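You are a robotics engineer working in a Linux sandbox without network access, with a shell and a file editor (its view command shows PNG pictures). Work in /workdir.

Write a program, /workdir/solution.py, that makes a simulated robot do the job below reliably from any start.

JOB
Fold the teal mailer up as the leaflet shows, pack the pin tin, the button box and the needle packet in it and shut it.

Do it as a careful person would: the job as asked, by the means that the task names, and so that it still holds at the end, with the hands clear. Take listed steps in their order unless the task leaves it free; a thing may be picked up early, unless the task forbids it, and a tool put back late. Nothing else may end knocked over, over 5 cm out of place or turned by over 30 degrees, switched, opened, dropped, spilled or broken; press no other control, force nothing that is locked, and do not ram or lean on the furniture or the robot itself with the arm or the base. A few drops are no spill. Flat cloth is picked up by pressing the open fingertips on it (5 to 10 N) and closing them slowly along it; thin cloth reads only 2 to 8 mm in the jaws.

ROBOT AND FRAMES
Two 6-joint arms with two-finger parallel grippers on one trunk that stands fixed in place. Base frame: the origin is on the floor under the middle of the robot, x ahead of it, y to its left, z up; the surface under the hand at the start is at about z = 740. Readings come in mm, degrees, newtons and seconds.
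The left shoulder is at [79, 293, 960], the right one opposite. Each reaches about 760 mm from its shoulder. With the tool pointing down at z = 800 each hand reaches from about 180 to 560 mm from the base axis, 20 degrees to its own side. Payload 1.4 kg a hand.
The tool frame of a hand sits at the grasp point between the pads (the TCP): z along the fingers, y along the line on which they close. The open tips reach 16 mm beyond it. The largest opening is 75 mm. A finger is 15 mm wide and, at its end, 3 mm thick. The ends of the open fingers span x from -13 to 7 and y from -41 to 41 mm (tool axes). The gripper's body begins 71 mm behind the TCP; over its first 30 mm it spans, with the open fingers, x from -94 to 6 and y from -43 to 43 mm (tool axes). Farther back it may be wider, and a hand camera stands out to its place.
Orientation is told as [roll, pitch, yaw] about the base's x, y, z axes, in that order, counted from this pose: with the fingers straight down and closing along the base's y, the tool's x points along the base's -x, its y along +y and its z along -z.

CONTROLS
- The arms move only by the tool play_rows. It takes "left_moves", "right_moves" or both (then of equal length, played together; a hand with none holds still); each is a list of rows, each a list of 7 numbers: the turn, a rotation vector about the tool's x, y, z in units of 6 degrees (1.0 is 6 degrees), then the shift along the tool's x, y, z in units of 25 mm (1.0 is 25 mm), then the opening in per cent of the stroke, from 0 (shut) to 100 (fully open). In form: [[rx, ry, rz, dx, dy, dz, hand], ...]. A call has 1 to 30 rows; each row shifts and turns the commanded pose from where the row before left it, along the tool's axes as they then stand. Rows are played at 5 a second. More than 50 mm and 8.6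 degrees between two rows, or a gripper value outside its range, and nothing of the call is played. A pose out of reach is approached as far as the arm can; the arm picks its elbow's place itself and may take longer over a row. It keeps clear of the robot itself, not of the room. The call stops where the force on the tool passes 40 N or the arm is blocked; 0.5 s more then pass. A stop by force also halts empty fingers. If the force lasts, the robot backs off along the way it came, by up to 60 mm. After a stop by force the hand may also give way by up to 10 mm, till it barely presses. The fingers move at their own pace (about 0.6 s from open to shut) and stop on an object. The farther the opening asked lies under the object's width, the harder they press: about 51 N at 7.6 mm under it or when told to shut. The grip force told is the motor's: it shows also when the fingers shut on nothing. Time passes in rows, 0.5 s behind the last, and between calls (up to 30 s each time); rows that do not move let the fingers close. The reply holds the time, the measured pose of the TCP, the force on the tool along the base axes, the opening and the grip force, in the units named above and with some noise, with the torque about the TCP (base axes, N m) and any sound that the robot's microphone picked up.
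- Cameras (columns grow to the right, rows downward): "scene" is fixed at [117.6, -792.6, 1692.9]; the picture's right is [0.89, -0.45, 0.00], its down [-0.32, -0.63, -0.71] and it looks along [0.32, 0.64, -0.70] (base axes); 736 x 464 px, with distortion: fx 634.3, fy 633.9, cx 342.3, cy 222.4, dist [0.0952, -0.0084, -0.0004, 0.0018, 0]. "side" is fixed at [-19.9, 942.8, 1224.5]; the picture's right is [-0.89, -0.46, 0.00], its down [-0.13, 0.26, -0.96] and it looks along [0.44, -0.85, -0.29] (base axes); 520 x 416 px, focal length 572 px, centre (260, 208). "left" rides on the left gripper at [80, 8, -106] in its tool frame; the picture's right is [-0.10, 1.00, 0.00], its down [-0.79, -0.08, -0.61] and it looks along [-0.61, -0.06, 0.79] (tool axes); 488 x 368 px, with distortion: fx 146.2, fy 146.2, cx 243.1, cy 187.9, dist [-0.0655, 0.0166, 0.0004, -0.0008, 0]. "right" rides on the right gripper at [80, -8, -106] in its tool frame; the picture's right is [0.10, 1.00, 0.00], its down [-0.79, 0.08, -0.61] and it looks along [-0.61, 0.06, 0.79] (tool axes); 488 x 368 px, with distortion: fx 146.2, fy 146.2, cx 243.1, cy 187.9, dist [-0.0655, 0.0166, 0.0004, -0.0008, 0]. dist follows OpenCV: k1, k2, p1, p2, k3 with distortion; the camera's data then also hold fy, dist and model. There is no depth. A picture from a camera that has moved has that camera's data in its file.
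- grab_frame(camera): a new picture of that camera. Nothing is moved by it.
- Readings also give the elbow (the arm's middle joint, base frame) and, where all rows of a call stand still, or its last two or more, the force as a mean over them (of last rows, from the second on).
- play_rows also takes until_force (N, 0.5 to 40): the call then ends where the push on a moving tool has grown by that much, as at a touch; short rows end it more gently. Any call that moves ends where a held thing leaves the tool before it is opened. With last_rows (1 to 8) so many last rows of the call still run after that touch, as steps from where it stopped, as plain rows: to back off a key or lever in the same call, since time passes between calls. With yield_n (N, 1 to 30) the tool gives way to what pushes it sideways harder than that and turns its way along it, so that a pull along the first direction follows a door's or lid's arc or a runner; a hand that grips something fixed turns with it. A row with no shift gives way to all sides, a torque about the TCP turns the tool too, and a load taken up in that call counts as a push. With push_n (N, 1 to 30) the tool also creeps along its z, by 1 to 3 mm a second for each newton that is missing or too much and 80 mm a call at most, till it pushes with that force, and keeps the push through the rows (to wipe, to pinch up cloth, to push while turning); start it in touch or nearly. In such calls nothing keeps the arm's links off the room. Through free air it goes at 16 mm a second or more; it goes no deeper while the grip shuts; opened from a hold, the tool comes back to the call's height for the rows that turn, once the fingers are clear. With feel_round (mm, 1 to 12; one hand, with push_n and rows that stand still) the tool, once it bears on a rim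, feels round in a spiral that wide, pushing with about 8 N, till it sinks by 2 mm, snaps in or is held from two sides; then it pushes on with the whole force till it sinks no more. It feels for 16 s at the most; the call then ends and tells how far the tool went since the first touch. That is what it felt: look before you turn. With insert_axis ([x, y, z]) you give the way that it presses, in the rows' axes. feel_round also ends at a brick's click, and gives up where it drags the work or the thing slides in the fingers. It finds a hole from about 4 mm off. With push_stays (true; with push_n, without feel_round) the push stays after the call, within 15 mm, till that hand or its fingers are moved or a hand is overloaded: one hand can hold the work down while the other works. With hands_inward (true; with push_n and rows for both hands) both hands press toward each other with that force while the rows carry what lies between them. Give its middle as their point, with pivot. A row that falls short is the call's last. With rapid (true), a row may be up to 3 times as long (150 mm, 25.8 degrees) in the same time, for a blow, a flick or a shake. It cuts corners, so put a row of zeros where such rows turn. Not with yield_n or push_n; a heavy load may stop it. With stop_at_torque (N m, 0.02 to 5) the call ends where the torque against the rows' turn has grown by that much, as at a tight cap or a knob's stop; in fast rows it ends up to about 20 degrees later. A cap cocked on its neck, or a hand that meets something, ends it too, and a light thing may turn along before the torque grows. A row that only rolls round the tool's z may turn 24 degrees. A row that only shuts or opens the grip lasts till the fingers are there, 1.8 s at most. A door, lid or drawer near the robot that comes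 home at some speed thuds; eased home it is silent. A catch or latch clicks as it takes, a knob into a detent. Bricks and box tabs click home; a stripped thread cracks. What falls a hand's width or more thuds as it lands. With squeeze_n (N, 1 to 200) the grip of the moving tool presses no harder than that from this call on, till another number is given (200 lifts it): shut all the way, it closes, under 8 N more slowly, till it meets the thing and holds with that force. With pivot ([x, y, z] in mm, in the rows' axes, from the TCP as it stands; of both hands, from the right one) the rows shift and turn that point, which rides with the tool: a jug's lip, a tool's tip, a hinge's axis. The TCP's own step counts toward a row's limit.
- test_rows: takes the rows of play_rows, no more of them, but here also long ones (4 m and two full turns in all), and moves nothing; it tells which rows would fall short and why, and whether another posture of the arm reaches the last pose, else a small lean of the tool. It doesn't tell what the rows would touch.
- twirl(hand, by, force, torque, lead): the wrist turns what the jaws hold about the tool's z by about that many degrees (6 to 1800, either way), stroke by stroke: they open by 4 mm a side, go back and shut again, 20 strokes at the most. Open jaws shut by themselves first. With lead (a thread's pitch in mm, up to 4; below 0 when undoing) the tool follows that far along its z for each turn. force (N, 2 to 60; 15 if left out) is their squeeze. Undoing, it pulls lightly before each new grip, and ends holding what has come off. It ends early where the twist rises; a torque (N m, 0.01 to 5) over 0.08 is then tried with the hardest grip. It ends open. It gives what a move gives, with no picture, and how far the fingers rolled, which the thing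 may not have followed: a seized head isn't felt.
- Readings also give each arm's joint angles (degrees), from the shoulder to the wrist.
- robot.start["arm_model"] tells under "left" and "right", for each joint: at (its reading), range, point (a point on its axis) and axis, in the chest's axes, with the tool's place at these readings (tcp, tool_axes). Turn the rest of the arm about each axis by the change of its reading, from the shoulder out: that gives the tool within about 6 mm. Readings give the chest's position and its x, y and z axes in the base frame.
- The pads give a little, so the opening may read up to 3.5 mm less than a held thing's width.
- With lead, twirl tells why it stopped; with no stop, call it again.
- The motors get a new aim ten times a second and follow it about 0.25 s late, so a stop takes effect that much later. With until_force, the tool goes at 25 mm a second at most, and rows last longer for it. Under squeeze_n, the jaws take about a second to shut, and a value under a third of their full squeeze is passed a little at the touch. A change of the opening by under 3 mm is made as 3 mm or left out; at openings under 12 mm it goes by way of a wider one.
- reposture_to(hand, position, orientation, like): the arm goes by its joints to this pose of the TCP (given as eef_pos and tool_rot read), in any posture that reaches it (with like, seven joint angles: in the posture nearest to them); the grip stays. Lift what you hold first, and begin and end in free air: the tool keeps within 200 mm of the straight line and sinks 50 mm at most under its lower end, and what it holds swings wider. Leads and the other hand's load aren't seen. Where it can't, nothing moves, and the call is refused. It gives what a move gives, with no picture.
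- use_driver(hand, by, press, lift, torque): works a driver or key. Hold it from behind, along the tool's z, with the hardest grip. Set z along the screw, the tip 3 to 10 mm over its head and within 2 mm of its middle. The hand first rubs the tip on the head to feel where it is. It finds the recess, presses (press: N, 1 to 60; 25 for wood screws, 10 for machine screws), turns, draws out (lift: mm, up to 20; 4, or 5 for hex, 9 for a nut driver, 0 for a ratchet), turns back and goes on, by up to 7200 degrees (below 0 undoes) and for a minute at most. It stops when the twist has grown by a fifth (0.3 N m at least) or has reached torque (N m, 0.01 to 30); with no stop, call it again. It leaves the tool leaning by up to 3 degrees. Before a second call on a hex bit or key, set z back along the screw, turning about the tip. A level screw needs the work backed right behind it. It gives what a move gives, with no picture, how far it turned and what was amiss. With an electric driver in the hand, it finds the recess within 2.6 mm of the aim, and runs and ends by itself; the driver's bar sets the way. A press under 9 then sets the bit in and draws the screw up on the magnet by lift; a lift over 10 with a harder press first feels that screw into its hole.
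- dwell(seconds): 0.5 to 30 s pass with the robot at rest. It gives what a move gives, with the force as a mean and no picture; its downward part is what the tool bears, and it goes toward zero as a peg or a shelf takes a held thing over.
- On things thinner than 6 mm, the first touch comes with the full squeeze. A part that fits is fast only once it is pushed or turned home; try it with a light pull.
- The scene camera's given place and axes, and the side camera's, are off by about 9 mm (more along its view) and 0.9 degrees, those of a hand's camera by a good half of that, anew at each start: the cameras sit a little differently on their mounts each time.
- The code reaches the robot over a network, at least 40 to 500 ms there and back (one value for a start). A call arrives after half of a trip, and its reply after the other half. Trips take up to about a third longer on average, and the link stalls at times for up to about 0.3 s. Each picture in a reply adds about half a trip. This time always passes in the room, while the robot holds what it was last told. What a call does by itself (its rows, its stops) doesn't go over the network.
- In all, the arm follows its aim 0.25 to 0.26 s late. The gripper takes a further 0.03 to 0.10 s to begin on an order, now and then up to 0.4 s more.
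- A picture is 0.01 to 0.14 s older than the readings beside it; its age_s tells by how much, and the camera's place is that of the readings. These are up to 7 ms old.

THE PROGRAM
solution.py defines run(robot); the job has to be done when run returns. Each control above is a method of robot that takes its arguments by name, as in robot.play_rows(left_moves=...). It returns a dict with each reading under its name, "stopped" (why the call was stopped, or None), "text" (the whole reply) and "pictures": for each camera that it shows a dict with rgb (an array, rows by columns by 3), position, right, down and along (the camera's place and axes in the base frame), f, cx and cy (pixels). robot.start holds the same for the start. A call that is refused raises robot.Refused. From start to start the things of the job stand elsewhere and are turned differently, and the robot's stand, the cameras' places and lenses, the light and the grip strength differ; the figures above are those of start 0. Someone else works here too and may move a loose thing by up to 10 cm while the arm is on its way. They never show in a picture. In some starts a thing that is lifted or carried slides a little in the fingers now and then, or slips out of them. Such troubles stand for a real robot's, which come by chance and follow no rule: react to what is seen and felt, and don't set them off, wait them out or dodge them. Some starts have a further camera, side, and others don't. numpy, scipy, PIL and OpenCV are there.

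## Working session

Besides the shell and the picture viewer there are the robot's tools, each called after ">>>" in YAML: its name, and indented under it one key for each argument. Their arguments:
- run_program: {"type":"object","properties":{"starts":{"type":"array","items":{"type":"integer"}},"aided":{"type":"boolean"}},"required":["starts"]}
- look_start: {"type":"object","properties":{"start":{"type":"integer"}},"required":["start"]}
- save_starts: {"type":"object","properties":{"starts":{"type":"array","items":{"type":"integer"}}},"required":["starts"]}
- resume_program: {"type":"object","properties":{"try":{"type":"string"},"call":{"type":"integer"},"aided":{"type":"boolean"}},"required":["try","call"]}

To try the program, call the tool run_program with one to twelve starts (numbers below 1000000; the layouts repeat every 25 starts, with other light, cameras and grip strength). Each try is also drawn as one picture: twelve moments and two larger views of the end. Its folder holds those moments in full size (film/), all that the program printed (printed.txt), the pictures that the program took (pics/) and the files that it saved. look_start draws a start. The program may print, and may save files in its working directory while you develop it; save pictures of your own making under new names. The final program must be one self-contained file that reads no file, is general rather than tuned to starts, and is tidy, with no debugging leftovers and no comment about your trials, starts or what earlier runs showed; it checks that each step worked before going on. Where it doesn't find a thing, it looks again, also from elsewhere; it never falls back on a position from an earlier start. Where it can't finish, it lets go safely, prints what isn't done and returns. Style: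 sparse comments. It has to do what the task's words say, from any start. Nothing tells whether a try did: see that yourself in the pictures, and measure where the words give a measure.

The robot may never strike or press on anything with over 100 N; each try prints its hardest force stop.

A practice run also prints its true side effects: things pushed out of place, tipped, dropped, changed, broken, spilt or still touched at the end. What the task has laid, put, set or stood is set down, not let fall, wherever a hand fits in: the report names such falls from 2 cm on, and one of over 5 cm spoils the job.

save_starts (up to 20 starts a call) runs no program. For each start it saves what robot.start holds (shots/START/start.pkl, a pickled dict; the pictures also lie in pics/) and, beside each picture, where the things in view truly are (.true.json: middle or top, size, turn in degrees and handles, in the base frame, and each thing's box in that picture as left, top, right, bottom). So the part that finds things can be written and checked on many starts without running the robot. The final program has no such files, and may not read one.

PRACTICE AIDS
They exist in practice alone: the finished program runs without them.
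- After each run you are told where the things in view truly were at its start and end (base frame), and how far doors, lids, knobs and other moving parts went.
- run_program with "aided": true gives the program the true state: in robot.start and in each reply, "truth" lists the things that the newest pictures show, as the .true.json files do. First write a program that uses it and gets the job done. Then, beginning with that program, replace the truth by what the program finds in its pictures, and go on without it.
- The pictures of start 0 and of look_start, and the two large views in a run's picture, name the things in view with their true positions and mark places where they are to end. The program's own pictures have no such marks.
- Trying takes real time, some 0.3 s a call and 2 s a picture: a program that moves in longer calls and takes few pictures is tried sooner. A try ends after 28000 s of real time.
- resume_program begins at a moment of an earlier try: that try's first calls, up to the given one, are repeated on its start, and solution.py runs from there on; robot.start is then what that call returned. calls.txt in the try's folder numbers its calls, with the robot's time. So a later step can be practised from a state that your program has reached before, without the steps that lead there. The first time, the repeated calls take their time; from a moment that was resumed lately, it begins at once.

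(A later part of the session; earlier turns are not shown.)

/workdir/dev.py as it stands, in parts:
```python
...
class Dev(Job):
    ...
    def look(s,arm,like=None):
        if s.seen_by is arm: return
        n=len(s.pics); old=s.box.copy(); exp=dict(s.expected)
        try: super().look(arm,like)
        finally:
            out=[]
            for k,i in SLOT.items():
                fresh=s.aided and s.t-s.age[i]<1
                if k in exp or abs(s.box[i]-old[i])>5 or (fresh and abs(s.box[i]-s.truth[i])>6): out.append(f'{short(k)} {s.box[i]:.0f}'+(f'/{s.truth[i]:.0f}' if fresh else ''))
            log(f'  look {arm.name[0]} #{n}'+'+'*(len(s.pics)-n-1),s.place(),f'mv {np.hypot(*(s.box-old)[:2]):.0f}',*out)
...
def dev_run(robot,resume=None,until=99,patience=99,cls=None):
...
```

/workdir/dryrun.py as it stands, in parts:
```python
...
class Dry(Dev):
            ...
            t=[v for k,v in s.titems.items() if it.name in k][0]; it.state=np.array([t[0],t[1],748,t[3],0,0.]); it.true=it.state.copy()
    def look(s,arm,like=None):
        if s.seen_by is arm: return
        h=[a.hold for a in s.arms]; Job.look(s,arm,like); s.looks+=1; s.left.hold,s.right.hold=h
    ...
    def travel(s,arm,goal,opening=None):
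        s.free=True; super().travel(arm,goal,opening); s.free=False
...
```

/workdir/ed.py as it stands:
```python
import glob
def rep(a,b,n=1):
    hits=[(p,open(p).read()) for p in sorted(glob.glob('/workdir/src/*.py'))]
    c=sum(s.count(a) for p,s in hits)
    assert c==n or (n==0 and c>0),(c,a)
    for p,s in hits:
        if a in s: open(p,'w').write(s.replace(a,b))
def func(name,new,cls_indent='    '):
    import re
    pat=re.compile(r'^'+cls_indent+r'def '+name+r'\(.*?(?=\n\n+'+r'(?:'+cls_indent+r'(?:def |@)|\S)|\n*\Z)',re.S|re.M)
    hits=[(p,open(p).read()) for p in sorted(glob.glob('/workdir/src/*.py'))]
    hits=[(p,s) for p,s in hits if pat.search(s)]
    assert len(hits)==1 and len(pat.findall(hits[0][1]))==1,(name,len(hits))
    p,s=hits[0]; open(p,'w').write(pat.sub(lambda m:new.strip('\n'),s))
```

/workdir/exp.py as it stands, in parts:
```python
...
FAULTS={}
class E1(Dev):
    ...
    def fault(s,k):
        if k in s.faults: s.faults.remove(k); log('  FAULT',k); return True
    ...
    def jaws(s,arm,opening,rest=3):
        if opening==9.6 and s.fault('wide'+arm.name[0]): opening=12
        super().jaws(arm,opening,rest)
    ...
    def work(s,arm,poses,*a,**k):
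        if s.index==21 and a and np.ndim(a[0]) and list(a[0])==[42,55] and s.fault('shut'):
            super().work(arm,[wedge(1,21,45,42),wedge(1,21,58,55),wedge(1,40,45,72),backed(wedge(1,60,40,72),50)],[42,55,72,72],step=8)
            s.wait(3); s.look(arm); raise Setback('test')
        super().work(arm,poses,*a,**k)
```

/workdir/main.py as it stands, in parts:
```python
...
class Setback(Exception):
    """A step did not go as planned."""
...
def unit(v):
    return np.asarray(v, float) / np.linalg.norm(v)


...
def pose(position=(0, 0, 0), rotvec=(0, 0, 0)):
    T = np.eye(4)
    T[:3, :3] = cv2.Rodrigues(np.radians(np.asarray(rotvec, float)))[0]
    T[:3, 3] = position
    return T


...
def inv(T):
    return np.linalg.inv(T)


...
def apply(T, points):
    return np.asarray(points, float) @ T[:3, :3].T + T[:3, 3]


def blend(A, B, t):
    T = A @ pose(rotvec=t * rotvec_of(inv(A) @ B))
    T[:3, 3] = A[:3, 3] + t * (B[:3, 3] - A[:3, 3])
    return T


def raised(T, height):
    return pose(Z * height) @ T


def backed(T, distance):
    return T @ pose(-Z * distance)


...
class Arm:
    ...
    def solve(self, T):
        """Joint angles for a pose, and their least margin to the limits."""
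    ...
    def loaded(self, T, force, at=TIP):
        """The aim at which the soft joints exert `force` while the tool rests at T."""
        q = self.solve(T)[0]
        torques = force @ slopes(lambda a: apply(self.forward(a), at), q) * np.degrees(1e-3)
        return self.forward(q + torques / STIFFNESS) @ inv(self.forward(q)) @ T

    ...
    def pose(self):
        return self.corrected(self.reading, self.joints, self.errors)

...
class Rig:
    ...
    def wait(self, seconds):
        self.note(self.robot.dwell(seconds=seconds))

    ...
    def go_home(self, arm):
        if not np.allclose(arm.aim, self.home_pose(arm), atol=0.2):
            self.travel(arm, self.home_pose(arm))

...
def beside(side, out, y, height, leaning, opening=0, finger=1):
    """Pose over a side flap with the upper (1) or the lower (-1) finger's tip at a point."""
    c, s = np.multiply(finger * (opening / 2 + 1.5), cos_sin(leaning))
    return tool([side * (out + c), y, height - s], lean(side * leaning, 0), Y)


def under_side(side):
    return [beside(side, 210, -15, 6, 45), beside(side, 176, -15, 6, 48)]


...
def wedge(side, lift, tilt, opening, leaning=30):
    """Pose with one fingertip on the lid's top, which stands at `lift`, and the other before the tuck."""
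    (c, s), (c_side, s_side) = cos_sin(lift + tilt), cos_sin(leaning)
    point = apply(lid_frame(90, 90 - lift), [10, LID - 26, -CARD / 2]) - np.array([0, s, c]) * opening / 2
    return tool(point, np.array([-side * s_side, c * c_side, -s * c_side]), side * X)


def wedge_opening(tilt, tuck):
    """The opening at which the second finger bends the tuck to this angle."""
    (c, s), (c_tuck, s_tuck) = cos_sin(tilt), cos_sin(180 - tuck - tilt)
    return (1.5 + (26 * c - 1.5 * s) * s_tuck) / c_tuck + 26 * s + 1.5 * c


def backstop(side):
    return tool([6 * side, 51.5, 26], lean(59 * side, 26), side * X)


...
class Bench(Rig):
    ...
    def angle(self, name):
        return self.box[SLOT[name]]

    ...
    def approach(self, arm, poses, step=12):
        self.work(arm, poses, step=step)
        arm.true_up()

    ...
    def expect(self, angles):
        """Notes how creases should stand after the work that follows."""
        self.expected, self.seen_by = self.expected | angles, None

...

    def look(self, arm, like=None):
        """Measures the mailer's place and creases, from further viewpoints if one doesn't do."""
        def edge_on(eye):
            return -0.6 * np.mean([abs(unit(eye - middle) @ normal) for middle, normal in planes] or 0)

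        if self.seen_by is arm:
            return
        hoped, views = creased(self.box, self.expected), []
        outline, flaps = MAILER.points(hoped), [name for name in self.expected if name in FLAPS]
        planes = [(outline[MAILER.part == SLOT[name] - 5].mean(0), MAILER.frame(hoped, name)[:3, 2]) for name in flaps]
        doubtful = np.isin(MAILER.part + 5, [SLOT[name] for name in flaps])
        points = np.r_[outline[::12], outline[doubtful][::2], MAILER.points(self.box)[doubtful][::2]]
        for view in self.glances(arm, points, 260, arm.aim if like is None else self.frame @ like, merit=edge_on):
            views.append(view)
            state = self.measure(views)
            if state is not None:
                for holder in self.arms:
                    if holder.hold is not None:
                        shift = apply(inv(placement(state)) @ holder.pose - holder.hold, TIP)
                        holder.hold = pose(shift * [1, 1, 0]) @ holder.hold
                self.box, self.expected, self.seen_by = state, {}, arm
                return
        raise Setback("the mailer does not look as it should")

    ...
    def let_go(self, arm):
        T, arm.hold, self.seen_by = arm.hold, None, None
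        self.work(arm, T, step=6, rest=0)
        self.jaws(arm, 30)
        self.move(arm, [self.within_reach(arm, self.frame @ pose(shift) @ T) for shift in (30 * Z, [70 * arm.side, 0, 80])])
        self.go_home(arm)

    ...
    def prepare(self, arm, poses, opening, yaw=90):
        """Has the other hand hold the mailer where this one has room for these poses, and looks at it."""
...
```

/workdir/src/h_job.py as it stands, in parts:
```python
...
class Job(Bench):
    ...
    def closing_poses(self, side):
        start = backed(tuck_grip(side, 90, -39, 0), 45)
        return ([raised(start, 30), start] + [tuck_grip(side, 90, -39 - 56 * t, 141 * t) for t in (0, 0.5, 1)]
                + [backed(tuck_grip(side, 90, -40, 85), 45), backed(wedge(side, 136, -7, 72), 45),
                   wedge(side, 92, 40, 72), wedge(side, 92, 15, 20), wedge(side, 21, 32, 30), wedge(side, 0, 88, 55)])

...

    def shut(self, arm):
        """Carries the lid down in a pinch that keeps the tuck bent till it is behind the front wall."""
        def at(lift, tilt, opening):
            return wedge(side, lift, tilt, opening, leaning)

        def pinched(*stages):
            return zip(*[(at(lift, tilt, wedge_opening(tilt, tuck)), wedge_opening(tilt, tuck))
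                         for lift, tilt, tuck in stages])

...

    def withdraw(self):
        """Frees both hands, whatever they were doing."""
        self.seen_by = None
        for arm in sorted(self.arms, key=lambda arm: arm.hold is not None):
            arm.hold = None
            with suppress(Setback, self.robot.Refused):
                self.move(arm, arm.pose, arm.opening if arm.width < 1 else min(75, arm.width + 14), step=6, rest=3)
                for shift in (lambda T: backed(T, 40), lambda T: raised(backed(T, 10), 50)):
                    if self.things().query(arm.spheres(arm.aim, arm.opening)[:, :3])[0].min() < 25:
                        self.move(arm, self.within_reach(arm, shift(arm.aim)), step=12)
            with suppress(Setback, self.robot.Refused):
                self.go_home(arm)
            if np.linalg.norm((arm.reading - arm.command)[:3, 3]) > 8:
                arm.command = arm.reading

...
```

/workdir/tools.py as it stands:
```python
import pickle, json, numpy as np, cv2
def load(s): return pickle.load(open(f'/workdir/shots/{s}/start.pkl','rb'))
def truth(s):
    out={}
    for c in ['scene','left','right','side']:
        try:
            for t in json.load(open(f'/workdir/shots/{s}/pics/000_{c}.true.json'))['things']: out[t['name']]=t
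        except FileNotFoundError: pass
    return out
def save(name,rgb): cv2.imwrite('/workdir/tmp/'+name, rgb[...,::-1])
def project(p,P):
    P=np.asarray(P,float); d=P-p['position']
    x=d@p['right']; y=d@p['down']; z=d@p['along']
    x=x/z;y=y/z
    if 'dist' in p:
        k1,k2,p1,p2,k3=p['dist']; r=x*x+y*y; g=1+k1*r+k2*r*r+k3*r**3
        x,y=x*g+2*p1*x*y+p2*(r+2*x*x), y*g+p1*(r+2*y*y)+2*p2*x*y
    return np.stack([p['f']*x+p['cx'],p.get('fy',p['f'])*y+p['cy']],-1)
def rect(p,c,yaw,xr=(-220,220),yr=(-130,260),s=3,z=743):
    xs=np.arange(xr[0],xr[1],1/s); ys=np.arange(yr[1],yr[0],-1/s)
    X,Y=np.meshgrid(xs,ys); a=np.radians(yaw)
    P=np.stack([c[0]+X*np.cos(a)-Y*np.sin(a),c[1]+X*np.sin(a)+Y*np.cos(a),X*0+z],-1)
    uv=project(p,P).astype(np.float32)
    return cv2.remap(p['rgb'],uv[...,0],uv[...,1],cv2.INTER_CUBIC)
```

```bash
cd /workdir && python3 - <<'E'
from ed import *
rep("return [beside(side, 210, -15, 6, 45), beside(side, 176, -15, 6, 48)]","return [beside(side, 210, -15, 12, 45), beside(side, 178, -15, 12, 48)]")
rep('''    def look(self, arm, like=None):
        """Measures the mailer's place and creases, from further viewpoints if one doesn't do."""
        def edge_on(eye):
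            return -0.6 * np.mean([abs(unit(eye - middle) @ normal) for middle, normal in planes] or 0)
''','''    def look(self, arm, like=None, from_behind=0):
        """Measures the mailer's place and creases, from further viewpoints if one doesn't do."""
        def edge_on(eye):
            return (from_behind * unit(apply(inv(self.frame), eye))[1]
                    - 0.6 * np.mean([abs(unit(eye - middle) @ normal) for middle, normal in planes] or 0))
''')
s=open('src/h_job.py').read()
a=s.index('    def shut(self, arm):'); b=s.index('    def withdraw(self):')
s=s[:a]+'''    def tuck_in(self, arm):
        """Carries the lid down in a pinch that keeps the tuck bent till it is behind the front wall."""
        def at(lift, tilt, opening):
            return wedge(side, lift, tilt, opening, leaning)

        def pinched(*stages):
            return zip(*[(at(lift, tilt, wedge_opening(tilt, tuck)), wedge_opening(tilt, tuck))
                         for lift, tilt, tuck in stages])

        side, other = arm.side, arm.other
        if self.angle("lid") < -10:
            self.prepare(arm, self.closing_poses(side), 40, 90 + 15 * side)
        stop = [pose(shift) @ backstop(other.side) for shift in ([0, 20, 50], 12 * Y, 0 * Y)] * (other.hold is None)
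        if stop:
            self.go_home(arm)
            self.travel(other, self.frame @ stop[0], 0)
            self.approach(other, stop[1])
            self.work(other, stop[2], step=5)
        leaning = max((30, 36, 42, 48), key=lambda a: min(12, arm.solve(self.frame @ wedge(side, 21, 32, 30, a))[1]))
        lift = 180 - self.angle("back") - self.angle("lid")
        start = np.clip(lift, 21, 92)
        heading = max(lift, start + 42)
        T = at(lift + 7, heading - lift - 7, 72)
        self.travel(arm, self.frame @ raised(backed(T, 45), 30), 72)
        self.approach(arm, backed(T, 45))
        self.work(arm, T, step=14)
        self.expect({"lid": 88, "tuck": 88})
        self.work(arm, [at(now, heading - now, 72) for now in np.linspace(lift, start, 4)], step=12)
        way_down = [(now, 37 - 0.24 * now, 122) for now in (start, 80, 65, 50, 35, 28, 21) if now <= start]
        self.work(arm, *pinched((start, 42, 95), (start, 32, 110), way_down[0]), step=8, rest=2)
        if not stop:
            self.let_go(other)
        self.work(arm, *pinched(*way_down), step=8)
        self.work(arm, [at(21, 45, 42), at(21, 58, 55)], [42, 55], step=8)
        self.work(arm, [at(14, 70, 55), at(7, 82, 55), at(0, 88, 55)], step=6)
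        if stop:
            self.work(other, stop[1::-1], step=10)
            self.go_home(other)

    def shut(self, arm):
        self.look(arm, from_behind=1.5 * (self.angle("lid") > 0))
        if self.angle("lid") < 60:
            self.tuck_in(arm)
        else:
            self.travel(arm, self.frame @ raised(wedge(arm.side, 0, 88, 55), 70), 55)
            self.work(arm, wedge(arm.side, 0, 88, 55), step=6)
        T = arm.aim
        self.move(arm, arm.loaded(T, -10 * Z), step=4, rest=3)
        self.move(arm, [T, raised(T, 70)], step=10)
        self.expect({"lid": 88, "tuck": 88})
        self.wait(3)
        self.look(arm, from_behind=1.5)
        if self.angle("lid") < 81:
            raise Setback("the lid does not stay shut")

'''+s[b:]
open('src/h_job.py','w').write(s)
E
sed -i 's/def look(s,arm,like=None):/def look(s,arm,like=None,**k):/; s/try: super().look(arm,like)/try: super().look(arm,like,**k)/' dev.py
grep -n "def look" -A4 dryrun.py | head -20
cat >> exp.py <<'E'
    def slip(s):
        o=s.left.opening; Dev.jaws(s,s.left,o+14,rest=3); Dev.jaws(s,s.left,o,rest=3)
    def bring(s,item,grip,T):
        k={'p':'pin','b':'but','n':'nee'}[item.name[0]]; ph='park' if s.index<6 else 'pack'
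        if s.fault(f'{ph}0{k}'): s.slip()
        elif s.fault(f'{ph}1{k}'): s.travel(s.left,raised(blend(s.left.aim,T,.6),15)); s.slip()
        elif s.fault(f'{ph}2{k}'): s.travel(s.left,T); s.slip()
        super().bring(item,grip,T)
    def tuck_in(s,arm):
        super().tuck_in(arm)
    def move(s,arm,poses,*a,**k):
        if s.index==21 and not a and k.get('step')==6 and np.shape(poses)==(3,4,4) and s.fault('ajar'):
            super().move(arm,[poses[0],raised(poses[0],70)],step=8); s.wait(3); s.look(arm,from_behind=1.5); raise Setback('test')
        super().move(arm,poses,*a,**k)
E
sed -i 's/def look(s,arm,like=None)/def look(s,arm,like=None,**k)/' dryrun.py; ./dr 1
```

```text
15:    def look(s,arm,like=None):
16-        if s.seen_by is arm: return
17-        h=[a.hold for a in s.arms]; Job.look(s,arm,like); s.looks+=1; s.left.hold,s.right.hold=h
18-    def measure(s,views): return creased(s.box,s.expected|({'back':74} if any(k[0]=='back ear' and v>60 for k,v in s.expected.items()) else {}))
19-    def picture(s,arm): return None
--
30:    def look_inside(s,item):
31-        st=np.r_[np.add(item.place,(9,0)),9.5,0,0,0]; print('    room',np.round([s.clearance(s.left,[s.frame@packing_pose(item,*st[:2],y)],item.width+8,s.things()) for y in(0,10,25)])); return True,st
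32-    def register(s,v): return s.frame
33-    def lay_in(s,item,grip): s.cur=item; Job.lay_in(s,item,grip)
34-main.find_item=lambda item,views,t,h=0:item.state.copy()
== start 1
total 1071.2000000000583
```

```bash
cd /workdir && cat > solution.py <<'E'
import sys; sys.path.insert(0,'/workdir')
from exp import *
FAULTS.update({1:'park0but ajar',2:'pack0pin shut',3:'pack1but',4:'pack2nee ajar',5:'park1nee shut',6:'pack2but',7:'pack1pin'})
def run(robot): dev_run(robot,patience=7,cls=E1)
E
python3 -c "import solution"
```

```text
(no output)
```

>>> run_program:
  starts: [126,127,128,129,130,131,132,133]
  aided: true

```text
start 126: the program ran to its end; ended at 1318 s after 538 calls; force stops 0; side effects: none; picture: runs/088_start126/film.png
truly, at the start (base frame, mm): teal mailer middle [335.0, -116.0, 741.0], turned -119.0 degrees; pin tin middle [381.0, 148.0, 748.0], turned 152.0 degrees; teal mailer inside top [338.0, -118.0, 743.0], turned -119.0 degrees; button box middle [474.0, 115.0, 748.0], turned -102.0 degrees; needle packet middle [554.0, -29.0, 748.0], turned 133.0 degrees; teal mailer back wall middle [399.0, -152.0, 741.0], turned to -0.0 degrees (shut 90.0, open 0.0); teal mailer right back ear middle [351.0, -234.0, 741.0], turned to 0.0 degrees (shut 90.0, open 0.0); teal mailer right outer wall middle [283.0, -208.0, 741.0], turned to -0.0 degrees (shut 90.0, open 0.0); teal mailer left front ear middle [318.0, 3.0, 741.0], turned to -0.0 degrees (shut 90.0, open 0.0); teal mailer lid middle [462.0, -188.0, 741.0], turned to -0.0 degrees (shut 90.0, open 0.0); teal mailer right lid wing middle [419.0, -263.0, 741.0], turned to 0.0 degrees (shut 90.0, open 0.0); teal mailer right wall top middle [267.0, -235.0,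 741.0], turned to -0.0 degrees (shut 90.0, open 0.0); teal mailer left inner wall middle [417.0, 30.0, 741.0], turned to -0.0 degrees (shut 90.0, open 0.0); teal mailer left wall top middle [402.0, 4.0, 741.0], turned to -0.0 degrees (shut 90.0, open 0.0); teal mailer front wall middle [271.0, -79.0, 741.0], turned to 0.0 degrees (shut 90.0, open 0.0); teal mailer right front ear middle [225.0, -163.0, 741.0], turned to -0.0 degrees (shut 90.0, open 0.0)
truly, at the end (base frame, mm): teal mailer middle [414.0, -5.0, 741.0], turned 99.0 degrees; pin tin middle [437.0, -35.0, 751.0], turned 99.0 degrees; teal mailer inside top [410.0, -5.0, 743.0], turned 99.0 degrees; button box middle [431.0, 21.0, 751.0], turned -80.0 degrees; needle packet middle [389.0, -8.0, 751.0], turned 99.0 degrees; ribbon reel middle [358.0, -495.0, 778.0], turned 0.0 degrees; ribbon reel middle [304.0, -495.0, 778.0], turned 0.0 degrees; ribbon reel middle [412.0, -495.0, 778.0], turned 0.0 degrees; teal mailer right wall top middle [403.0, 70.0, 796.0], turned to 91.2 degrees (shut 90.0, open 0.0); reel holder middle [412.0, -495.0, 747.0], turned 0.0 degrees; ribbon reel middle [466.0, -495.0, 778.0], turned 0.0 degrees; teal mailer right outer wall middle [402.0, 73.0, 769.0], turned to 89.5 degrees (shut 90.0, open 0.0); teal mailer right back ear middle [377.0, 65.0, 767.0], turned to 89.4 degrees (shut 90.0, open 0.0); teal mailer right inner wall middle [403.0, 66.0, 770.0], turned to 88.1 degrees (shut 90.0, open 0.0); teal mailer right lid wing middle [403.0, 60.0, 775.0], turned to 93.8 degrees (shut 90.0, open 0.0); teal mailer right front ear middle [429.0, 74.0, 768.0], turned to 89.4 degrees (shut 90.0, open 0.0)
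truly, parts that move: teal mailer back wall turns from 90 (shut) to 0 (open) degrees: -0 at the start, -0.1 to 154.3 on the way, 91.3 at the end; teal mailer right back ear turns from 90 (shut) to 0 (open) degrees: 0 at the start, -57 to 148.8 on the way, 89.4 at the end; teal mailer right outer wall turns from 90 (shut) to 0 (open) degrees: -0 at the start, -0 to 90.5 on the way, 89.5 at the end; teal mailer left front ear turns from 90 (shut) to 0 (open) degrees: -0 at the start, -27.9 to 157.2 on the way, 89.4 at the end; teal mailer lid turns from 90 (shut) to 0 (open) degrees: -0 at the start, -93.1 to 91.5 on the way, 90.9 at the end; teal mailer right lid wing turns from 90 (shut) to 0 (open) degrees: 0 at the start, 0 to 158 on the way, 93.8 at the end; teal mailer right wall top turns from 90 (shut) to 0 (open) degrees: -0 at the start, -0.1 to 98.6 on the way, 91.2 at the end; teal mailer left inner wall turns from 90 (shut) to 0 (open) degrees: -0 at the start, -0 to 110.1 on the way, 87 at the end

start 127: the program ran to its end; ended at 1385 s after 569 calls; force stops 0; side effects: none; picture: runs/088_start127/film.png
truly, at the start (base frame, mm): teal mailer middle [488.0, -218.0, 741.0], turned -116.0 degrees; pin tin middle [430.0, -30.0, 748.0], turned 82.0 degrees; teal mailer inside top [492.0, -220.0, 743.0], turned -116.0 degrees; button box middle [529.0, 101.0, 748.0], turned 117.0 degrees; needle packet middle [673.0, 81.0, 748.0], turned 176.0 degrees; teal mailer right front ear middle [381.0, -271.0, 741.0], turned to -0.0 degrees (shut 90.0, open 0.0); teal mailer front wall middle [422.0, -185.0, 741.0], turned to 0.0 degrees (shut 90.0, open 0.0); teal mailer right outer wall middle [441.0, -313.0, 741.0], turned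 to -0.0 degrees (shut 90.0, open 0.0); teal mailer right wall top middle [427.0, -341.0, 741.0], turned to -0.0 degrees (shut 90.0, open 0.0); teal mailer right inner wall middle [414.0, -368.0, 741.0], turned to -0.0 degrees (shut 90.0, open 0.0); teal mailer left front ear middle [465.0, -101.0, 741.0], turned to -0.0 degrees (shut 90.0, open 0.0); teal mailer right back ear middle [511.0, -335.0, 741.0], turned to 0.0 degrees (shut 90.0, open 0.0); teal mailer left outer wall middle [535.0, -123.0, 741.0], turned to -0.0 degrees (shut 90.0, open 0.0); teal mailer back wall middle [554.0, -251.0, 741.0], turned to -0.0 degrees (shut 90.0, open 0.0); teal mailer left wall top middle [548.0, -95.0, 741.0], turned to -0.0 degrees (shut 90.0, open 0.0); ribbon reel middle [404.0, -495.0, 778.0], turned 0.0 degrees
truly, at the end (base frame, mm): teal mailer middle [403.0, -20.0, 741.0], turned 101.0 degrees; pin tin middle [430.0, -46.0, 751.0], turned 100.0 degrees; teal mailer inside top [399.0, -20.0, 743.0], turned 101.0 degrees; button box middle [419.0, 8.0, 751.0], turned 100.0 degrees; needle packet middle [378.0, -24.0, 751.0], turned 99.0 degrees; ribbon reel middle [404.0, -495.0, 778.0], turned 0.0 degrees; ribbon reel middle [458.0, -495.0, 778.0], turned 0.0 degrees; teal mailer right wall top middle [389.0, 54.0, 796.0], turned to 91.8 degrees (shut 90.0, open 0.0); teal mailer right outer wall middle [388.0, 58.0, 769.0], turned to 89.5 degrees (shut 90.0, open 0.0); teal mailer right back ear middle [363.0, 49.0, 767.0], turned to 89.4 degrees (shut 90.0, open 0.0); teal mailer right inner wall middle [389.0, 51.0, 770.0], turned to 87.5 degrees (shut 90.0, open 0.0); teal mailer right lid wing middle [389.0, 45.0, 775.0], turned to 93.7 degrees (shut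 90.0, open 0.0); teal mailer right front ear middle [415.0, 59.0, 768.0], turned to 89.4 degrees (shut 90.0, open 0.0); ribbon reel middle [512.0, -495.0, 778.0], turned 0.0 degrees; reel holder middle [512.0, -495.0, 747.0], turned 0.0 degrees; teal mailer lid middle [402.0, -20.0, 795.0], turned to 90.9 degrees (shut 90.0, open 0.0)
truly, parts that move: teal mailer right front ear turns from 90 (shut) to 0 (open) degrees: -0 at the start, -13.8 to 152 on the way, 89.4 at the end; teal mailer front wall turns from 90 (shut) to 0 (open) degrees: 0 at the start, -0.3 to 141.3 on the way, 89.1 at the end; teal mailer right outer wall turns from 90 (shut) to 0 (open) degrees: -0 at the start, -0 to 90.5 on the way, 89.5 at the end; teal mailer right wall top turns from 90 (shut) to 0 (open) degrees: -0 at the start, -0 to 97.5 on the way, 91.8 at the end; teal mailer right inner wall turns from 90 (shut) to 0 (open) degrees: -0 at the start, -0 to 109.4 on the way, 87.5 at the end; teal mailer left front ear turns from 90 (shut) to 0 (open) degrees: -0 at the start, -13.8 to 152.1 on the way, 89.4 at the end; teal mailer right back ear turns from 90 (shut) to 0 (open) degrees: 0 at the start, -50.8 to 148.9 on the way, 89.4 at the end; teal mailer left outer wall turns from 90 (shut) to 0 (open) degrees: -0 at the start, -0 to 90.5 on the way, 89.5 at the end

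start 128: the program ran to its end; ended at 1315 s after 513 calls; force stops 0; side effects: none; picture: runs/088_start128/film.png
truly, at the start (base frame, mm): teal mailer middle [472.0, -202.0, 741.0], turned -96.0 degrees; pin tin middle [504.0, 121.0, 748.0], turned 51.0 degrees; teal mailer inside top [476.0, -202.0, 743.0], turned -96.0 degrees; button box middle [616.0, 132.0, 748.0], turned 97.0 degrees; needle packet middle [578.0, -14.0, 748.0], turned -1.0 degrees; teal mailer front wall middle [399.0, -194.0, 741.0], turned to 0.0 degrees (shut 90.0, open 0.0); teal mailer left front ear middle [410.0, -100.0, 741.0], turned to -0.0 degrees (shut 90.0, open 0.0); teal mailer right front ear middle [390.0, -289.0, 741.0], turned to -0.0 degrees (shut 90.0, open 0.0); teal mailer left outer wall middle [483.0, -97.0, 741.0], turned to -0.0 degrees (shut 90.0, open 0.0); teal mailer right outer wall middle [461.0, -307.0, 741.0], turned to -0.0 degrees (shut 90.0, open 0.0); teal mailer left wall top middle [487.0, -66.0, 741.0], turned to -0.0 degrees (shut 90.0, open 0.0); teal mailer right wall top middle [458.0, -338.0, 741.0], turned to -0.0 degrees (shut 90.0, open 0.0); teal mailer back wall middle [546.0, -210.0, 741.0], turned to -0.0 degrees (shut 90.0, open 0.0); teal mailer left inner wall middle [490.0, -36.0, 741.0], turned to -0.0 degrees (shut 90.0, open 0.0); teal mailer left back ear middle [554.0, -115.0, 741.0], turned to 0.0 degrees (shut 90.0, open 0.0); teal mailer right inner wall middle [455.0, -368.0, 741.0], turned to -0.0 degrees (shut 90.0, open 0.0)
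truly, at the end (base frame, mm): teal mailer middle [421.0, -69.0, 741.0], turned 101.0 degrees; pin tin middle [442.0, -90.0, 751.0], turned 100.0 degrees; teal mailer inside top [417.0, -70.0, 743.0], turned 101.0 degrees; button box middle [436.0, -34.0, 751.0], turned 101.0 degrees; needle packet middle [395.0, -71.0, 751.0], turned -77.0 degrees; ribbon reel middle [454.0, -545.0, 778.0], turned 0.0 degrees; teal mailer right wall top middle [407.0, 5.0, 797.0], turned to 90.1 degrees (shut 90.0, open 0.0); teal mailer right outer wall middle [406.0, 8.0, 769.0], turned to 89.5 degrees (shut 90.0, open 0.0); teal mailer right back ear middle [381.0, 0.0, 767.0], turned to 89.4 degrees (shut 90.0, open 0.0); teal mailer right inner wall middle [407.0, 1.0, 770.0], turned to 89.1 degrees (shut 90.0, open 0.0); teal mailer right lid wing middle [407.0, -5.0, 775.0], turned to 94.1 degrees (shut 90.0, open 0.0); teal mailer right front ear middle [433.0, 10.0, 768.0], turned to 89.4 degrees (shut 90.0, open 0.0); ribbon reel middle [508.0, -545.0, 778.0], turned 0.0 degrees; teal mailer lid middle [420.0, -69.0, 795.0], turned to 90.8 degrees (shut 90.0, open 0.0); ribbon reel middle [562.0, -545.0, 778.0], turned 0.0 degrees; teal mailer back wall middle [376.0, -78.0, 769.0], turned to 91.3 degrees (shut 90.0, open 0.0)
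truly, parts that move: teal mailer front wall turns from 90 (shut) to 0 (open) degrees: 0 at the start, 0 to 140.2 on the way, 89.1 at the end; teal mailer left front ear turns from 90 (shut) to 0 (open) degrees: -0 at the start, -11.4 to 157.3 on the way, 89.4 at the end; teal mailer right front ear turns from 90 (shut) to 0 (open) degrees: -0 at the start, -11.4 to 152.6 on the way, 89.4 at the end; teal mailer left outer wall turns from 90 (shut) to 0 (open) degrees: -0 at the start, -0 to 90.5 on the way, 89.5 at the end; teal mailer right outer wall turns from 90 (shut) to 0 (open) degrees: -0 at the start, -0 to 90.5 on the way, 89.5 at the end; teal mailer left wall top turns from 90 (shut) to 0 (open) degrees: -0 at the start, -0 to 99.3 on the way, 92.7 at the end; teal mailer right wall top turns from 90 (shut) to 0 (open) degrees: -0 at the start, -0 to 94.3 on the way, 90.1 at the end; teal mailer back wall turns from 90 (shut) to 0 (open) degrees: -0 at the start, -0.1 to 149.9 on the way, 91.3 at the end

start 129: the program ran to its end; ended at 1273 s after 536 calls; force stops 0; side effects: none; picture: runs/088_start129/film.png
truly, at the start (base frame, mm): teal mailer middle [412.0, -29.0, 741.0], turned -91.0 degrees; pin tin middle [649.0, 137.0, 748.0], turned -26.0 degrees; teal mailer inside top [416.0, -29.0, 743.0], turned -91.0 degrees; button box middle [692.0, 219.0, 748.0], turned 62.0 degrees; needle packet middle [518.0, 223.0, 748.0], turned -57.0 degrees; teal mailer left inner wall middle [416.0, 138.0, 741.0], turned to -0.0 degrees (shut 90.0, open 0.0); teal mailer left wall top middle [415.0, 108.0, 741.0], turned to -0.0 degrees (shut 90.0, open 0.0); teal mailer left front ear middle [342.0, 68.0, 741.0], turned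 to -0.0 degrees (shut 90.0, open 0.0); teal mailer left outer wall middle [414.0, 77.0, 741.0], turned to -0.0 degrees (shut 90.0, open 0.0); teal mailer front wall middle [338.0, -27.0, 741.0], turned to 0.0 degrees (shut 90.0, open 0.0); teal mailer right front ear middle [337.0, -122.0, 741.0], turned to -0.0 degrees (shut 90.0, open 0.0); teal mailer left back ear middle [487.0, 64.0, 741.0], turned to 0.0 degrees (shut 90.0, open 0.0); teal mailer right outer wall middle [409.0, -135.0, 741.0], turned to -0.0 degrees (shut 90.0, open 0.0); teal mailer right wall top middle [408.0, -166.0, 741.0], turned to -0.0 degrees (shut 90.0, open 0.0); teal mailer right inner wall middle [408.0, -196.0, 741.0], turned to -0.0 degrees (shut 90.0, open 0.0); teal mailer left lid wing middle [560.0, 54.0, 741.0], turned to 0.0 degrees (shut 90.0, open 0.0)
truly, at the end (base frame, mm): teal mailer middle [432.0, 3.0, 741.0], turned 96.0 degrees; pin tin middle [452.0, -25.0, 751.0], turned -85.0 degrees; teal mailer inside top [428.0, 3.0, 743.0], turned 96.0 degrees; button box middle [449.0, 32.0, 751.0], turned -83.0 degrees; needle packet middle [408.0, -1.0, 751.0], turned -85.0 degrees; ribbon reel middle [404.0, -445.0, 778.0], turned 0.0 degrees; ribbon reel middle [458.0, -445.0, 778.0], turned 0.0 degrees; teal mailer right wall top middle [424.0, 78.0, 796.0], turned to 91.9 degrees (shut 90.0, open 0.0); ribbon reel middle [512.0, -445.0, 778.0], turned 0.0 degrees; teal mailer right back ear middle [399.0, 75.0, 767.0], turned to 89.4 degrees (shut 90.0, open 0.0); teal mailer right outer wall middle [424.0, 81.0, 769.0], turned to 89.5 degrees (shut 90.0, open 0.0); teal mailer right inner wall middle [425.0, 74.0, 770.0], turned to 87.3 degrees (shut 90.0, open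 0.0); teal mailer right lid wing middle [424.0, 68.0, 775.0], turned to 93.4 degrees (shut 90.0, open 0.0); reel holder middle [512.0, -445.0, 747.0], turned 0.0 degrees; teal mailer right front ear middle [451.0, 80.0, 768.0], turned to 89.4 degrees (shut 90.0, open 0.0); ribbon reel middle [566.0, -445.0, 778.0], turned 0.0 degrees
truly, parts that move: teal mailer left inner wall turns from 90 (shut) to 0 (open) degrees: -0 at the start, -0 to 111.1 on the way, 86.9 at the end; teal mailer left wall top turns from 90 (shut) to 0 (open) degrees: -0 at the start, -0 to 99.2 on the way, 92.4 at the end; teal mailer left front ear turns from 90 (shut) to 0 (open) degrees: -0 at the start, -20.3 to 156.8 on the way, 89.4 at the end; teal mailer left outer wall turns from 90 (shut) to 0 (open) degrees: -0 at the start, -0 to 90.5 on the way, 89.5 at the end; teal mailer front wall turns from 90 (shut) to 0 (open) degrees: 0 at the start, 0 to 143.5 on the way, 89.1 at the end; teal mailer right front ear turns from 90 (shut) to 0 (open) degrees: -0 at the start, -20.3 to 152.1 on the way, 89.4 at the end; teal mailer left back ear turns from 90 (shut) to 0 (open) degrees: 0 at the start, -62.3 to 150.4 on the way, 89.4 at the end; teal mailer right outer wall turns from 90 (shut) to 0 (open) degrees: -0 at the start, -0 to 90.5 on the way, 89.5 at the end

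start 130: the program ran to its end; ended at 1340 s after 557 calls; force stops 0; side effects: none; picture: runs/088_start130/film.png
truly, at the start (base frame, mm): teal mailer middle [399.0, -184.0, 741.0], turned -25.0 degrees; pin tin middle [296.0, 61.0, 748.0], turned -51.0 degrees; teal mailer inside top [400.0, -180.0, 743.0], turned -25.0 degrees; button box middle [286.0, -37.0, 748.0], turned -134.0 degrees; needle packet middle [382.0, 109.0, 748.0], turned 174.0 degrees; teal mailer front wall middle [367.0, -250.0, 741.0], turned to 0.0 degrees (shut 90.0, open 0.0); teal mailer right front ear middle [453.0, -290.0, 741.0], turned to -0.0 degrees (shut 90.0, open 0.0); teal mailer left lid wing middle [383.0, -14.0, 741.0], turned to 0.0 degrees (shut 90.0, open 0.0); teal mailer left front ear middle [282.0, -208.0, 741.0], turned to -0.0 degrees (shut 90.0, open 0.0); teal mailer right outer wall middle [494.0, -229.0, 741.0], turned to -0.0 degrees (shut 90.0, open 0.0); teal mailer right wall top middle [522.0, -242.0, 741.0], turned to -0.0 degrees (shut 90.0, open 0.0); teal mailer left outer wall middle [303.0, -138.0, 741.0], turned to -0.0 degrees (shut 90.0, open 0.0); teal mailer left back ear middle [344.0, -77.0, 741.0], turned to 0.0 degrees (shut 90.0, open 0.0); teal mailer back wall middle [430.0, -117.0, 741.0], turned to -0.0 degrees (shut 90.0, open 0.0); teal mailer right inner wall middle [549.0, -255.0, 741.0], turned to -0.0 degrees (shut 90.0, open 0.0); teal mailer tuck flap middle [491.0, 11.0, 741.0], turned to -0.0 degrees (shut 90.0, open 0.0)
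truly, at the end (base frame, mm): teal mailer middle [403.0, -55.0, 741.0], turned 99.0 degrees; pin tin middle [428.0, -82.0, 751.0], turned -81.0 degrees; teal mailer inside top [400.0, -56.0, 743.0], turned 99.0 degrees; button box middle [420.0, -25.0, 751.0], turned -83.0 degrees; needle packet middle [379.0, -61.0, 751.0], turned 100.0 degrees; ribbon reel middle [358.0, -545.0, 778.0], turned 0.0 degrees; ribbon reel middle [304.0, -545.0, 778.0], turned 0.0 degrees; ribbon reel middle [412.0, -545.0, 778.0], turned 0.0 degrees; teal mailer right wall top middle [391.0, 19.0, 796.0], turned to 92.2 degrees (shut 90.0, open 0.0); reel holder middle [412.0, -545.0, 747.0], turned 0.0 degrees; teal mailer right outer wall middle [391.0, 22.0, 769.0], turned to 89.5 degrees (shut 90.0, open 0.0); ribbon reel middle [466.0, -545.0, 778.0], turned 0.0 degrees; teal mailer right back ear middle [366.0, 15.0, 767.0], turned to 89.4 degrees (shut 90.0, open 0.0); teal mailer right inner wall middle [392.0, 15.0, 770.0], turned to 87.0 degrees (shut 90.0, open 0.0); teal mailer right lid wing middle [391.0, 10.0, 775.0], turned to 93.3 degrees (shut 90.0, open 0.0); teal mailer right front ear middle [418.0, 23.0, 768.0], turned to 89.4 degrees (shut 90.0, open 0.0)
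truly, parts that move: teal mailer front wall turns from 90 (shut) to 0 (open) degrees: 0 at the start, 0 to 146.9 on the way, 89.1 at the end; teal mailer right front ear turns from 90 (shut) to 0 (open) degrees: -0 at the start, -28 to 153.8 on the way, 89.4 at the end; teal mailer left lid wing turns from 90 (shut) to 0 (open) degrees: 0 at the start, 0 to 157 on the way, 93.2 at the end; teal mailer left front ear turns from 90 (shut) to 0 (open) degrees: -0 at the start, -28 to 155.6 on the way, 89.4 at the end; teal mailer right outer wall turns from 90 (shut) to 0 (open) degrees: -0 at the start, -0.1 to 90.5 on the way, 89.5 at the end; teal mailer right wall top turns from 90 (shut) to 0 (open) degrees: -0 at the start, -0.5 to 98.2 on the way, 92.2 at the end; teal mailer left outer wall turns from 90 (shut) to 0 (open) degrees: -0 at the start, -0 to 90.5 on the way, 89.5 at the end; teal mailer left back ear turns from 90 (shut) to 0 (open) degrees: 0 at the start, -52.6 to 147.3 on the way, 89.4 at the end

start 131: the program ran to its end; ended at 1414 s after 522 calls; force stops 0; side effects: none; picture: runs/088_start131/film.png
truly, at the start (base frame, mm): teal mailer middle [311.0, -57.0, 741.0], turned -109.0 degrees; pin tin middle [265.0, 148.0, 748.0], turned -134.0 degrees; teal mailer inside top [315.0, -59.0, 743.0], turned -109.0 degrees; button box middle [556.0, 130.0, 748.0], turned 106.0 degrees; needle packet middle [479.0, 113.0, 748.0], turned -138.0 degrees; teal mailer left inner wall middle [366.0, 100.0, 741.0], turned to -0.0 degrees (shut 90.0, open 0.0); teal mailer left wall top middle [356.0, 72.0, 741.0], turned to -0.0 degrees (shut 90.0, open 0.0); teal mailer left outer wall middle [346.0, 43.0, 741.0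], turned to -0.0 degrees (shut 90.0, open 0.0); teal mailer left front ear middle [274.0, 56.0, 741.0], turned to -0.0 degrees (shut 90.0, open 0.0); teal mailer right outer wall middle [276.0, -157.0, 741.0], turned to -0.0 degrees (shut 90.0, open 0.0); teal mailer right back ear middle [348.0, -171.0, 741.0], turned to 0.0 degrees (shut 90.0, open 0.0); teal mailer back wall middle [381.0, -82.0, 741.0], turned to -0.0 degrees (shut 90.0, open 0.0); teal mailer right wall top middle [266.0, -187.0, 741.0], turned to -0.0 degrees (shut 90.0, open 0.0); teal mailer right front ear middle [211.0, -123.0, 741.0], turned to -0.0 degrees (shut 90.0, open 0.0); teal mailer front wall middle [241.0, -33.0, 741.0], turned to 0.0 degrees (shut 90.0, open 0.0); teal mailer right inner wall middle [256.0, -215.0, 741.0], turned to -0.0 degrees (shut 90.0, open 0.0)
truly, at the end (base frame, mm): teal mailer middle [402.0, -18.0, 741.0], turned 104.0 degrees; pin tin middle [429.0, -41.0, 751.0], turned -77.0 degrees; teal mailer inside top [398.0, -19.0, 743.0], turned 104.0 degrees; button box middle [414.0, 12.0, 751.0], turned 101.0 degrees; needle packet middle [377.0, -19.0, 751.0], turned -75.0 degrees; ribbon reel middle [308.0, -495.0, 778.0], turned 0.0 degrees; ribbon reel middle [362.0, -495.0, 778.0], turned 0.0 degrees; ribbon reel middle [254.0, -495.0, 778.0], turned 0.0 degrees; ribbon reel middle [416.0, -495.0, 778.0], turned 0.0 degrees; reel holder middle [362.0, -495.0, 747.0], turned 0.0 degrees; teal mailer right wall top middle [384.0, 55.0, 796.0], turned to 92.4 degrees (shut 90.0, open 0.0); ribbon reel middle [470.0, -495.0, 778.0], turned 0.0 degrees; teal mailer right outer wall middle [383.0, 58.0, 769.0], turned to 89.5 degrees (shut 90.0, open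 0.0); teal mailer right back ear middle [358.0, 49.0, 767.0], turned to 89.4 degrees (shut 90.0, open 0.0); teal mailer right inner wall middle [384.0, 51.0, 770.0], turned to 86.9 degrees (shut 90.0, open 0.0); teal mailer right front ear middle [410.0, 62.0, 768.0], turned to 89.4 degrees (shut 90.0, open 0.0)
truly, parts that move: teal mailer left inner wall turns from 90 (shut) to 0 (open) degrees: -0 at the start, -0.1 to 110.8 on the way, 87.4 at the end; teal mailer left wall top turns from 90 (shut) to 0 (open) degrees: -0 at the start, -0.2 to 99.2 on the way, 91.8 at the end; teal mailer left outer wall turns from 90 (shut) to 0 (open) degrees: -0 at the start, -0.1 to 90.5 on the way, 89.5 at the end; teal mailer left front ear turns from 90 (shut) to 0 (open) degrees: -0 at the start, -26.4 to 155.8 on the way, 89.4 at the end; teal mailer right outer wall turns from 90 (shut) to 0 (open) degrees: -0 at the start, -0 to 90.5 on the way, 89.5 at the end; teal mailer right back ear turns from 90 (shut) to 0 (open) degrees: 0 at the start, -60.8 to 150.4 on the way, 89.4 at the end; teal mailer back wall turns from 90 (shut) to 0 (open) degrees: -0 at the start, -0.1 to 155.4 on the way, 91.3 at the end; teal mailer right wall top turns from 90 (shut) to 0 (open) degrees: -0 at the start, -0 to 98.6 on the way, 92.4 at the end

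start 132: the program ran to its end; ended at 927 s after 401 calls; force stops 0; side effects: none; picture: runs/088_start132/film.png
truly, at the start (base frame, mm): teal mailer middle [447.0, -123.0, 741.0], turned -91.0 degrees; pin tin middle [559.0, 164.0, 748.0], turned 76.0 degrees; teal mailer inside top [451.0, -123.0, 743.0], turned -91.0 degrees; button box middle [554.0, 65.0, 748.0], turned 162.0 degrees; needle packet middle [635.0, 152.0, 748.0], turned -76.0 degrees; teal mailer front wall middle [373.0, -122.0, 741.0], turned to 0.0 degrees (shut 90.0, open 0.0); teal mailer right front ear middle [372.0, -217.0, 741.0], turned to -0.0 degrees (shut 90.0, open 0.0); teal mailer left front ear middle [377.0, -27.0, 741.0], turned to -0.0 degrees (shut 90.0, open 0.0); teal mailer right outer wall middle [444.0, -229.0, 741.0], turned to -0.0 degrees (shut 90.0, open 0.0); teal mailer left outer wall middle [449.0, -17.0, 741.0], turned to -0.0 degrees (shut 90.0, open 0.0); teal mailer right wall top middle [444.0, -260.0, 741.0], turned to -0.0 degrees (shut 90.0, open 0.0); teal mailer left wall top middle [450.0, 13.0, 741.0], turned to -0.0 degrees (shut 90.0, open 0.0); teal mailer right inner wall middle [443.0, -290.0, 741.0], turned to -0.0 degrees (shut 90.0, open 0.0); teal mailer back wall middle [521.0, -125.0, 741.0], turned to -0.0 degrees (shut 90.0, open 0.0); teal mailer right back ear middle [517.0, -220.0, 741.0], turned to 0.0 degrees (shut 90.0, open 0.0); teal mailer left inner wall middle [451.0, 43.0, 741.0], turned to -0.0 degrees (shut 90.0, open 0.0)
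truly, at the end (base frame, mm): teal mailer middle [397.0, -29.0, 741.0], turned 95.0 degrees; pin tin middle [443.0, 76.0, 748.0], turned 130.0 degrees; teal mailer inside top [393.0, -30.0, 743.0], turned 95.0 degrees; button box middle [476.0, 191.0, 748.0], turned -180.0 degrees; needle packet middle [402.0, 192.0, 748.0], turned 0.0 degrees; ribbon reel middle [404.0, -495.0, 778.0], turned 0.0 degrees; teal mailer right lid wing middle [314.0, 51.0, 830.0], turned to 0.2 degrees (shut 90.0, open 0.0); ribbon reel middle [458.0, -495.0, 778.0], turned 0.0 degrees; teal mailer right wall top middle [391.0, 46.0, 796.0], turned to 92.0 degrees (shut 90.0, open 0.0); teal mailer right outer wall middle [391.0, 49.0, 769.0], turned to 89.5 degrees (shut 90.0, open 0.0); teal mailer right back ear middle [364.0, 44.0, 768.0], turned to 89.4 degrees (shut 90.0, open 0.0); teal mailer right inner wall middle [391.0, 42.0, 770.0], turned to 87.3 degrees (shut 90.0, open 0.0); teal mailer right front ear middle [417.0, 48.0, 767.0], turned to 89.4 degrees (shut 90.0, open 0.0); ribbon reel middle [512.0, -495.0, 778.0], turned 0.0 degrees; teal mailer left lid wing middle [327.0, -122.0, 830.0], turned to -1.1 degrees (shut 90.0, open 0.0); reel holder middle [512.0, -495.0, 747.0], turned 0.0 degrees
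truly, parts that move: teal mailer front wall turns from 90 (shut) to 0 (open) degrees: 0 at the start, 0 to 142.8 on the way, 89.9 at the end; teal mailer right front ear turns from 90 (shut) to 0 (open) degrees: -0 at the start, -18.2 to 154.3 on the way, 89.4 at the end; teal mailer left front ear turns from 90 (shut) to 0 (open) degrees: -0 at the start, -18.2 to 155.9 on the way, 89.4 at the end; teal mailer right outer wall turns from 90 (shut) to 0 (open) degrees: -0 at the start, -0 to 90.5 on the way, 89.5 at the end; teal mailer left outer wall turns from 90 (shut) to 0 (open) degrees: -0 at the start, -0 to 90.5 on the way, 89.5 at the end; teal mailer right wall top turns from 90 (shut) to 0 (open) degrees: -0 at the start, -0.1 to 98.1 on the way, 92 at the end; teal mailer left wall top turns from 90 (shut) to 0 (open) degrees: -0 at the start, -0 to 99.1 on the way, 92.5 at the end; teal mailer right inner wall turns from 90 (shut) to 0 (open) degrees: -0 at the start, -0 to 109.7 on the way, 87.3 at the end

start 133: the program ran to its end; ended at 1162 s after 440 calls; force stops 1, the hardest at 53 N; side effects: none; picture: runs/088_start133/film.png
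truly, at the start (base frame, mm): teal mailer middle [470.0, -118.0, 741.0], turned 152.0 degrees; pin tin middle [471.0, 161.0, 748.0], turned 65.0 degrees; teal mailer inside top [468.0, -121.0, 743.0], turned 152.0 degrees; button box middle [434.0, 274.0, 748.0], turned -117.0 degrees; needle packet middle [710.0, 260.0, 748.0], turned 23.0 degrees; teal mailer right back ear middle [352.0, -137.0, 741.0], turned to 0.0 degrees (shut 90.0, open 0.0); teal mailer right wall top middle [349.0, -53.0, 741.0], turned to -0.0 degrees (shut 90.0, open 0.0); teal mailer right inner wall middle [323.0, -39.0, 741.0], turned to -0.0 degrees (shut 90.0, open 0.0); teal mailer right outer wall middle [376.0, -68.0, 741.0], turned to -0.0 degrees (shut 90.0, open 0.0); teal mailer right lid wing middle [324.0, -206.0, 741.0], turned to 0.0 degrees (shut 90.0, open 0.0); teal mailer back wall middle [435.0, -183.0, 741.0], turned to -0.0 degrees (shut 90.0, open 0.0); teal mailer lid middle [401.0, -247.0, 741.0], turned to -0.0 degrees (shut 90.0, open 0.0); teal mailer right front ear middle [420.0, -9.0, 741.0], turned to -0.0 degrees (shut 90.0, open 0.0); teal mailer tuck flap middle [368.0, -307.0, 741.0], turned to -0.0 degrees (shut 90.0, open 0.0); teal mailer front wall middle [505.0, -53.0, 741.0], turned to 0.0 degrees (shut 90.0, open 0.0); teal mailer left back ear middle [519.0, -226.0, 741.0], turned to 0.0 degrees (shut 90.0, open 0.0)
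truly, at the end (base frame, mm): teal mailer middle [369.0, 10.0, 741.0], turned 103.0 degrees; pin tin middle [398.0, -12.0, 751.0], turned 104.0 degrees; teal mailer inside top [365.0, 9.0, 743.0], turned 103.0 degrees; button box middle [385.0, 41.0, 751.0], turned -77.0 degrees; needle packet middle [441.0, 30.0, 748.0], turned 110.0 degrees; ribbon reel middle [454.0, -395.0, 778.0], turned 0.0 degrees; teal mailer left lid wing middle [314.0, -91.0, 831.0], turned to 0.2 degrees (shut 90.0, open 0.0); ribbon reel middle [508.0, -395.0, 778.0], turned 0.0 degrees; teal mailer right lid wing middle [275.0, 78.0, 831.0], turned to 0.2 degrees (shut 90.0, open 0.0); teal mailer right wall top middle [352.0, 83.0, 796.0], turned to 93.6 degrees (shut 90.0, open 0.0); teal mailer right outer wall middle [351.0, 87.0, 769.0], turned to 89.5 degrees (shut 90.0, open 0.0); teal mailer right front ear middle [377.0, 89.0, 767.0], turned to 89.4 degrees (shut 90.0, open 0.0); teal mailer right inner wall middle [353.0, 80.0, 769.0], turned to 85.7 degrees (shut 90.0, open 0.0); teal mailer right back ear middle [326.0, 77.0, 768.0], turned to 89.4 degrees (shut 90.0, open 0.0); teal mailer left wall top middle [386.0, -63.0, 796.0], turned to 92.7 degrees (shut 90.0, open 0.0); teal mailer left back ear middle [360.0, -69.0, 768.0], turned to 89.4 degrees (shut 90.0, open 0.0)
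truly, parts that move: teal mailer right back ear turns from 90 (shut) to 0 (open) degrees: 0 at the start, -48.1 to 145.2 on the way, 89.4 at the end; teal mailer right wall top turns from 90 (shut) to 0 (open) degrees: -0 at the start, -0 to 96.8 on the way, 93.6 at the end; teal mailer right inner wall turns from 90 (shut) to 0 (open) degrees: -0 at the start, -0 to 111.3 on the way, 85.7 at the end; teal mailer right outer wall turns from 90 (shut) to 0 (open) degrees: -0 at the start, -0.4 to 90.6 on the way, 89.5 at the end; teal mailer right lid wing turns from 90 (shut) to 0 (open) degrees: 0 at the start, 0 to 0.3 on the way, 0.2 at the end; teal mailer back wall turns from 90 (shut) to 0 (open) degrees: -0 at the start, -0.1 to 151.8 on the way, 89.5 at the end; teal mailer lid turns from 90 (shut) to 0 (open) degrees: -0 at the start, -76.5 to 33.1 on the way, -39.8 at the end; teal mailer right front ear turns from 90 (shut) to 0 (open) degrees: -0 at the start, -23.3 to 157.3 on the way, 89.4 at the end
```

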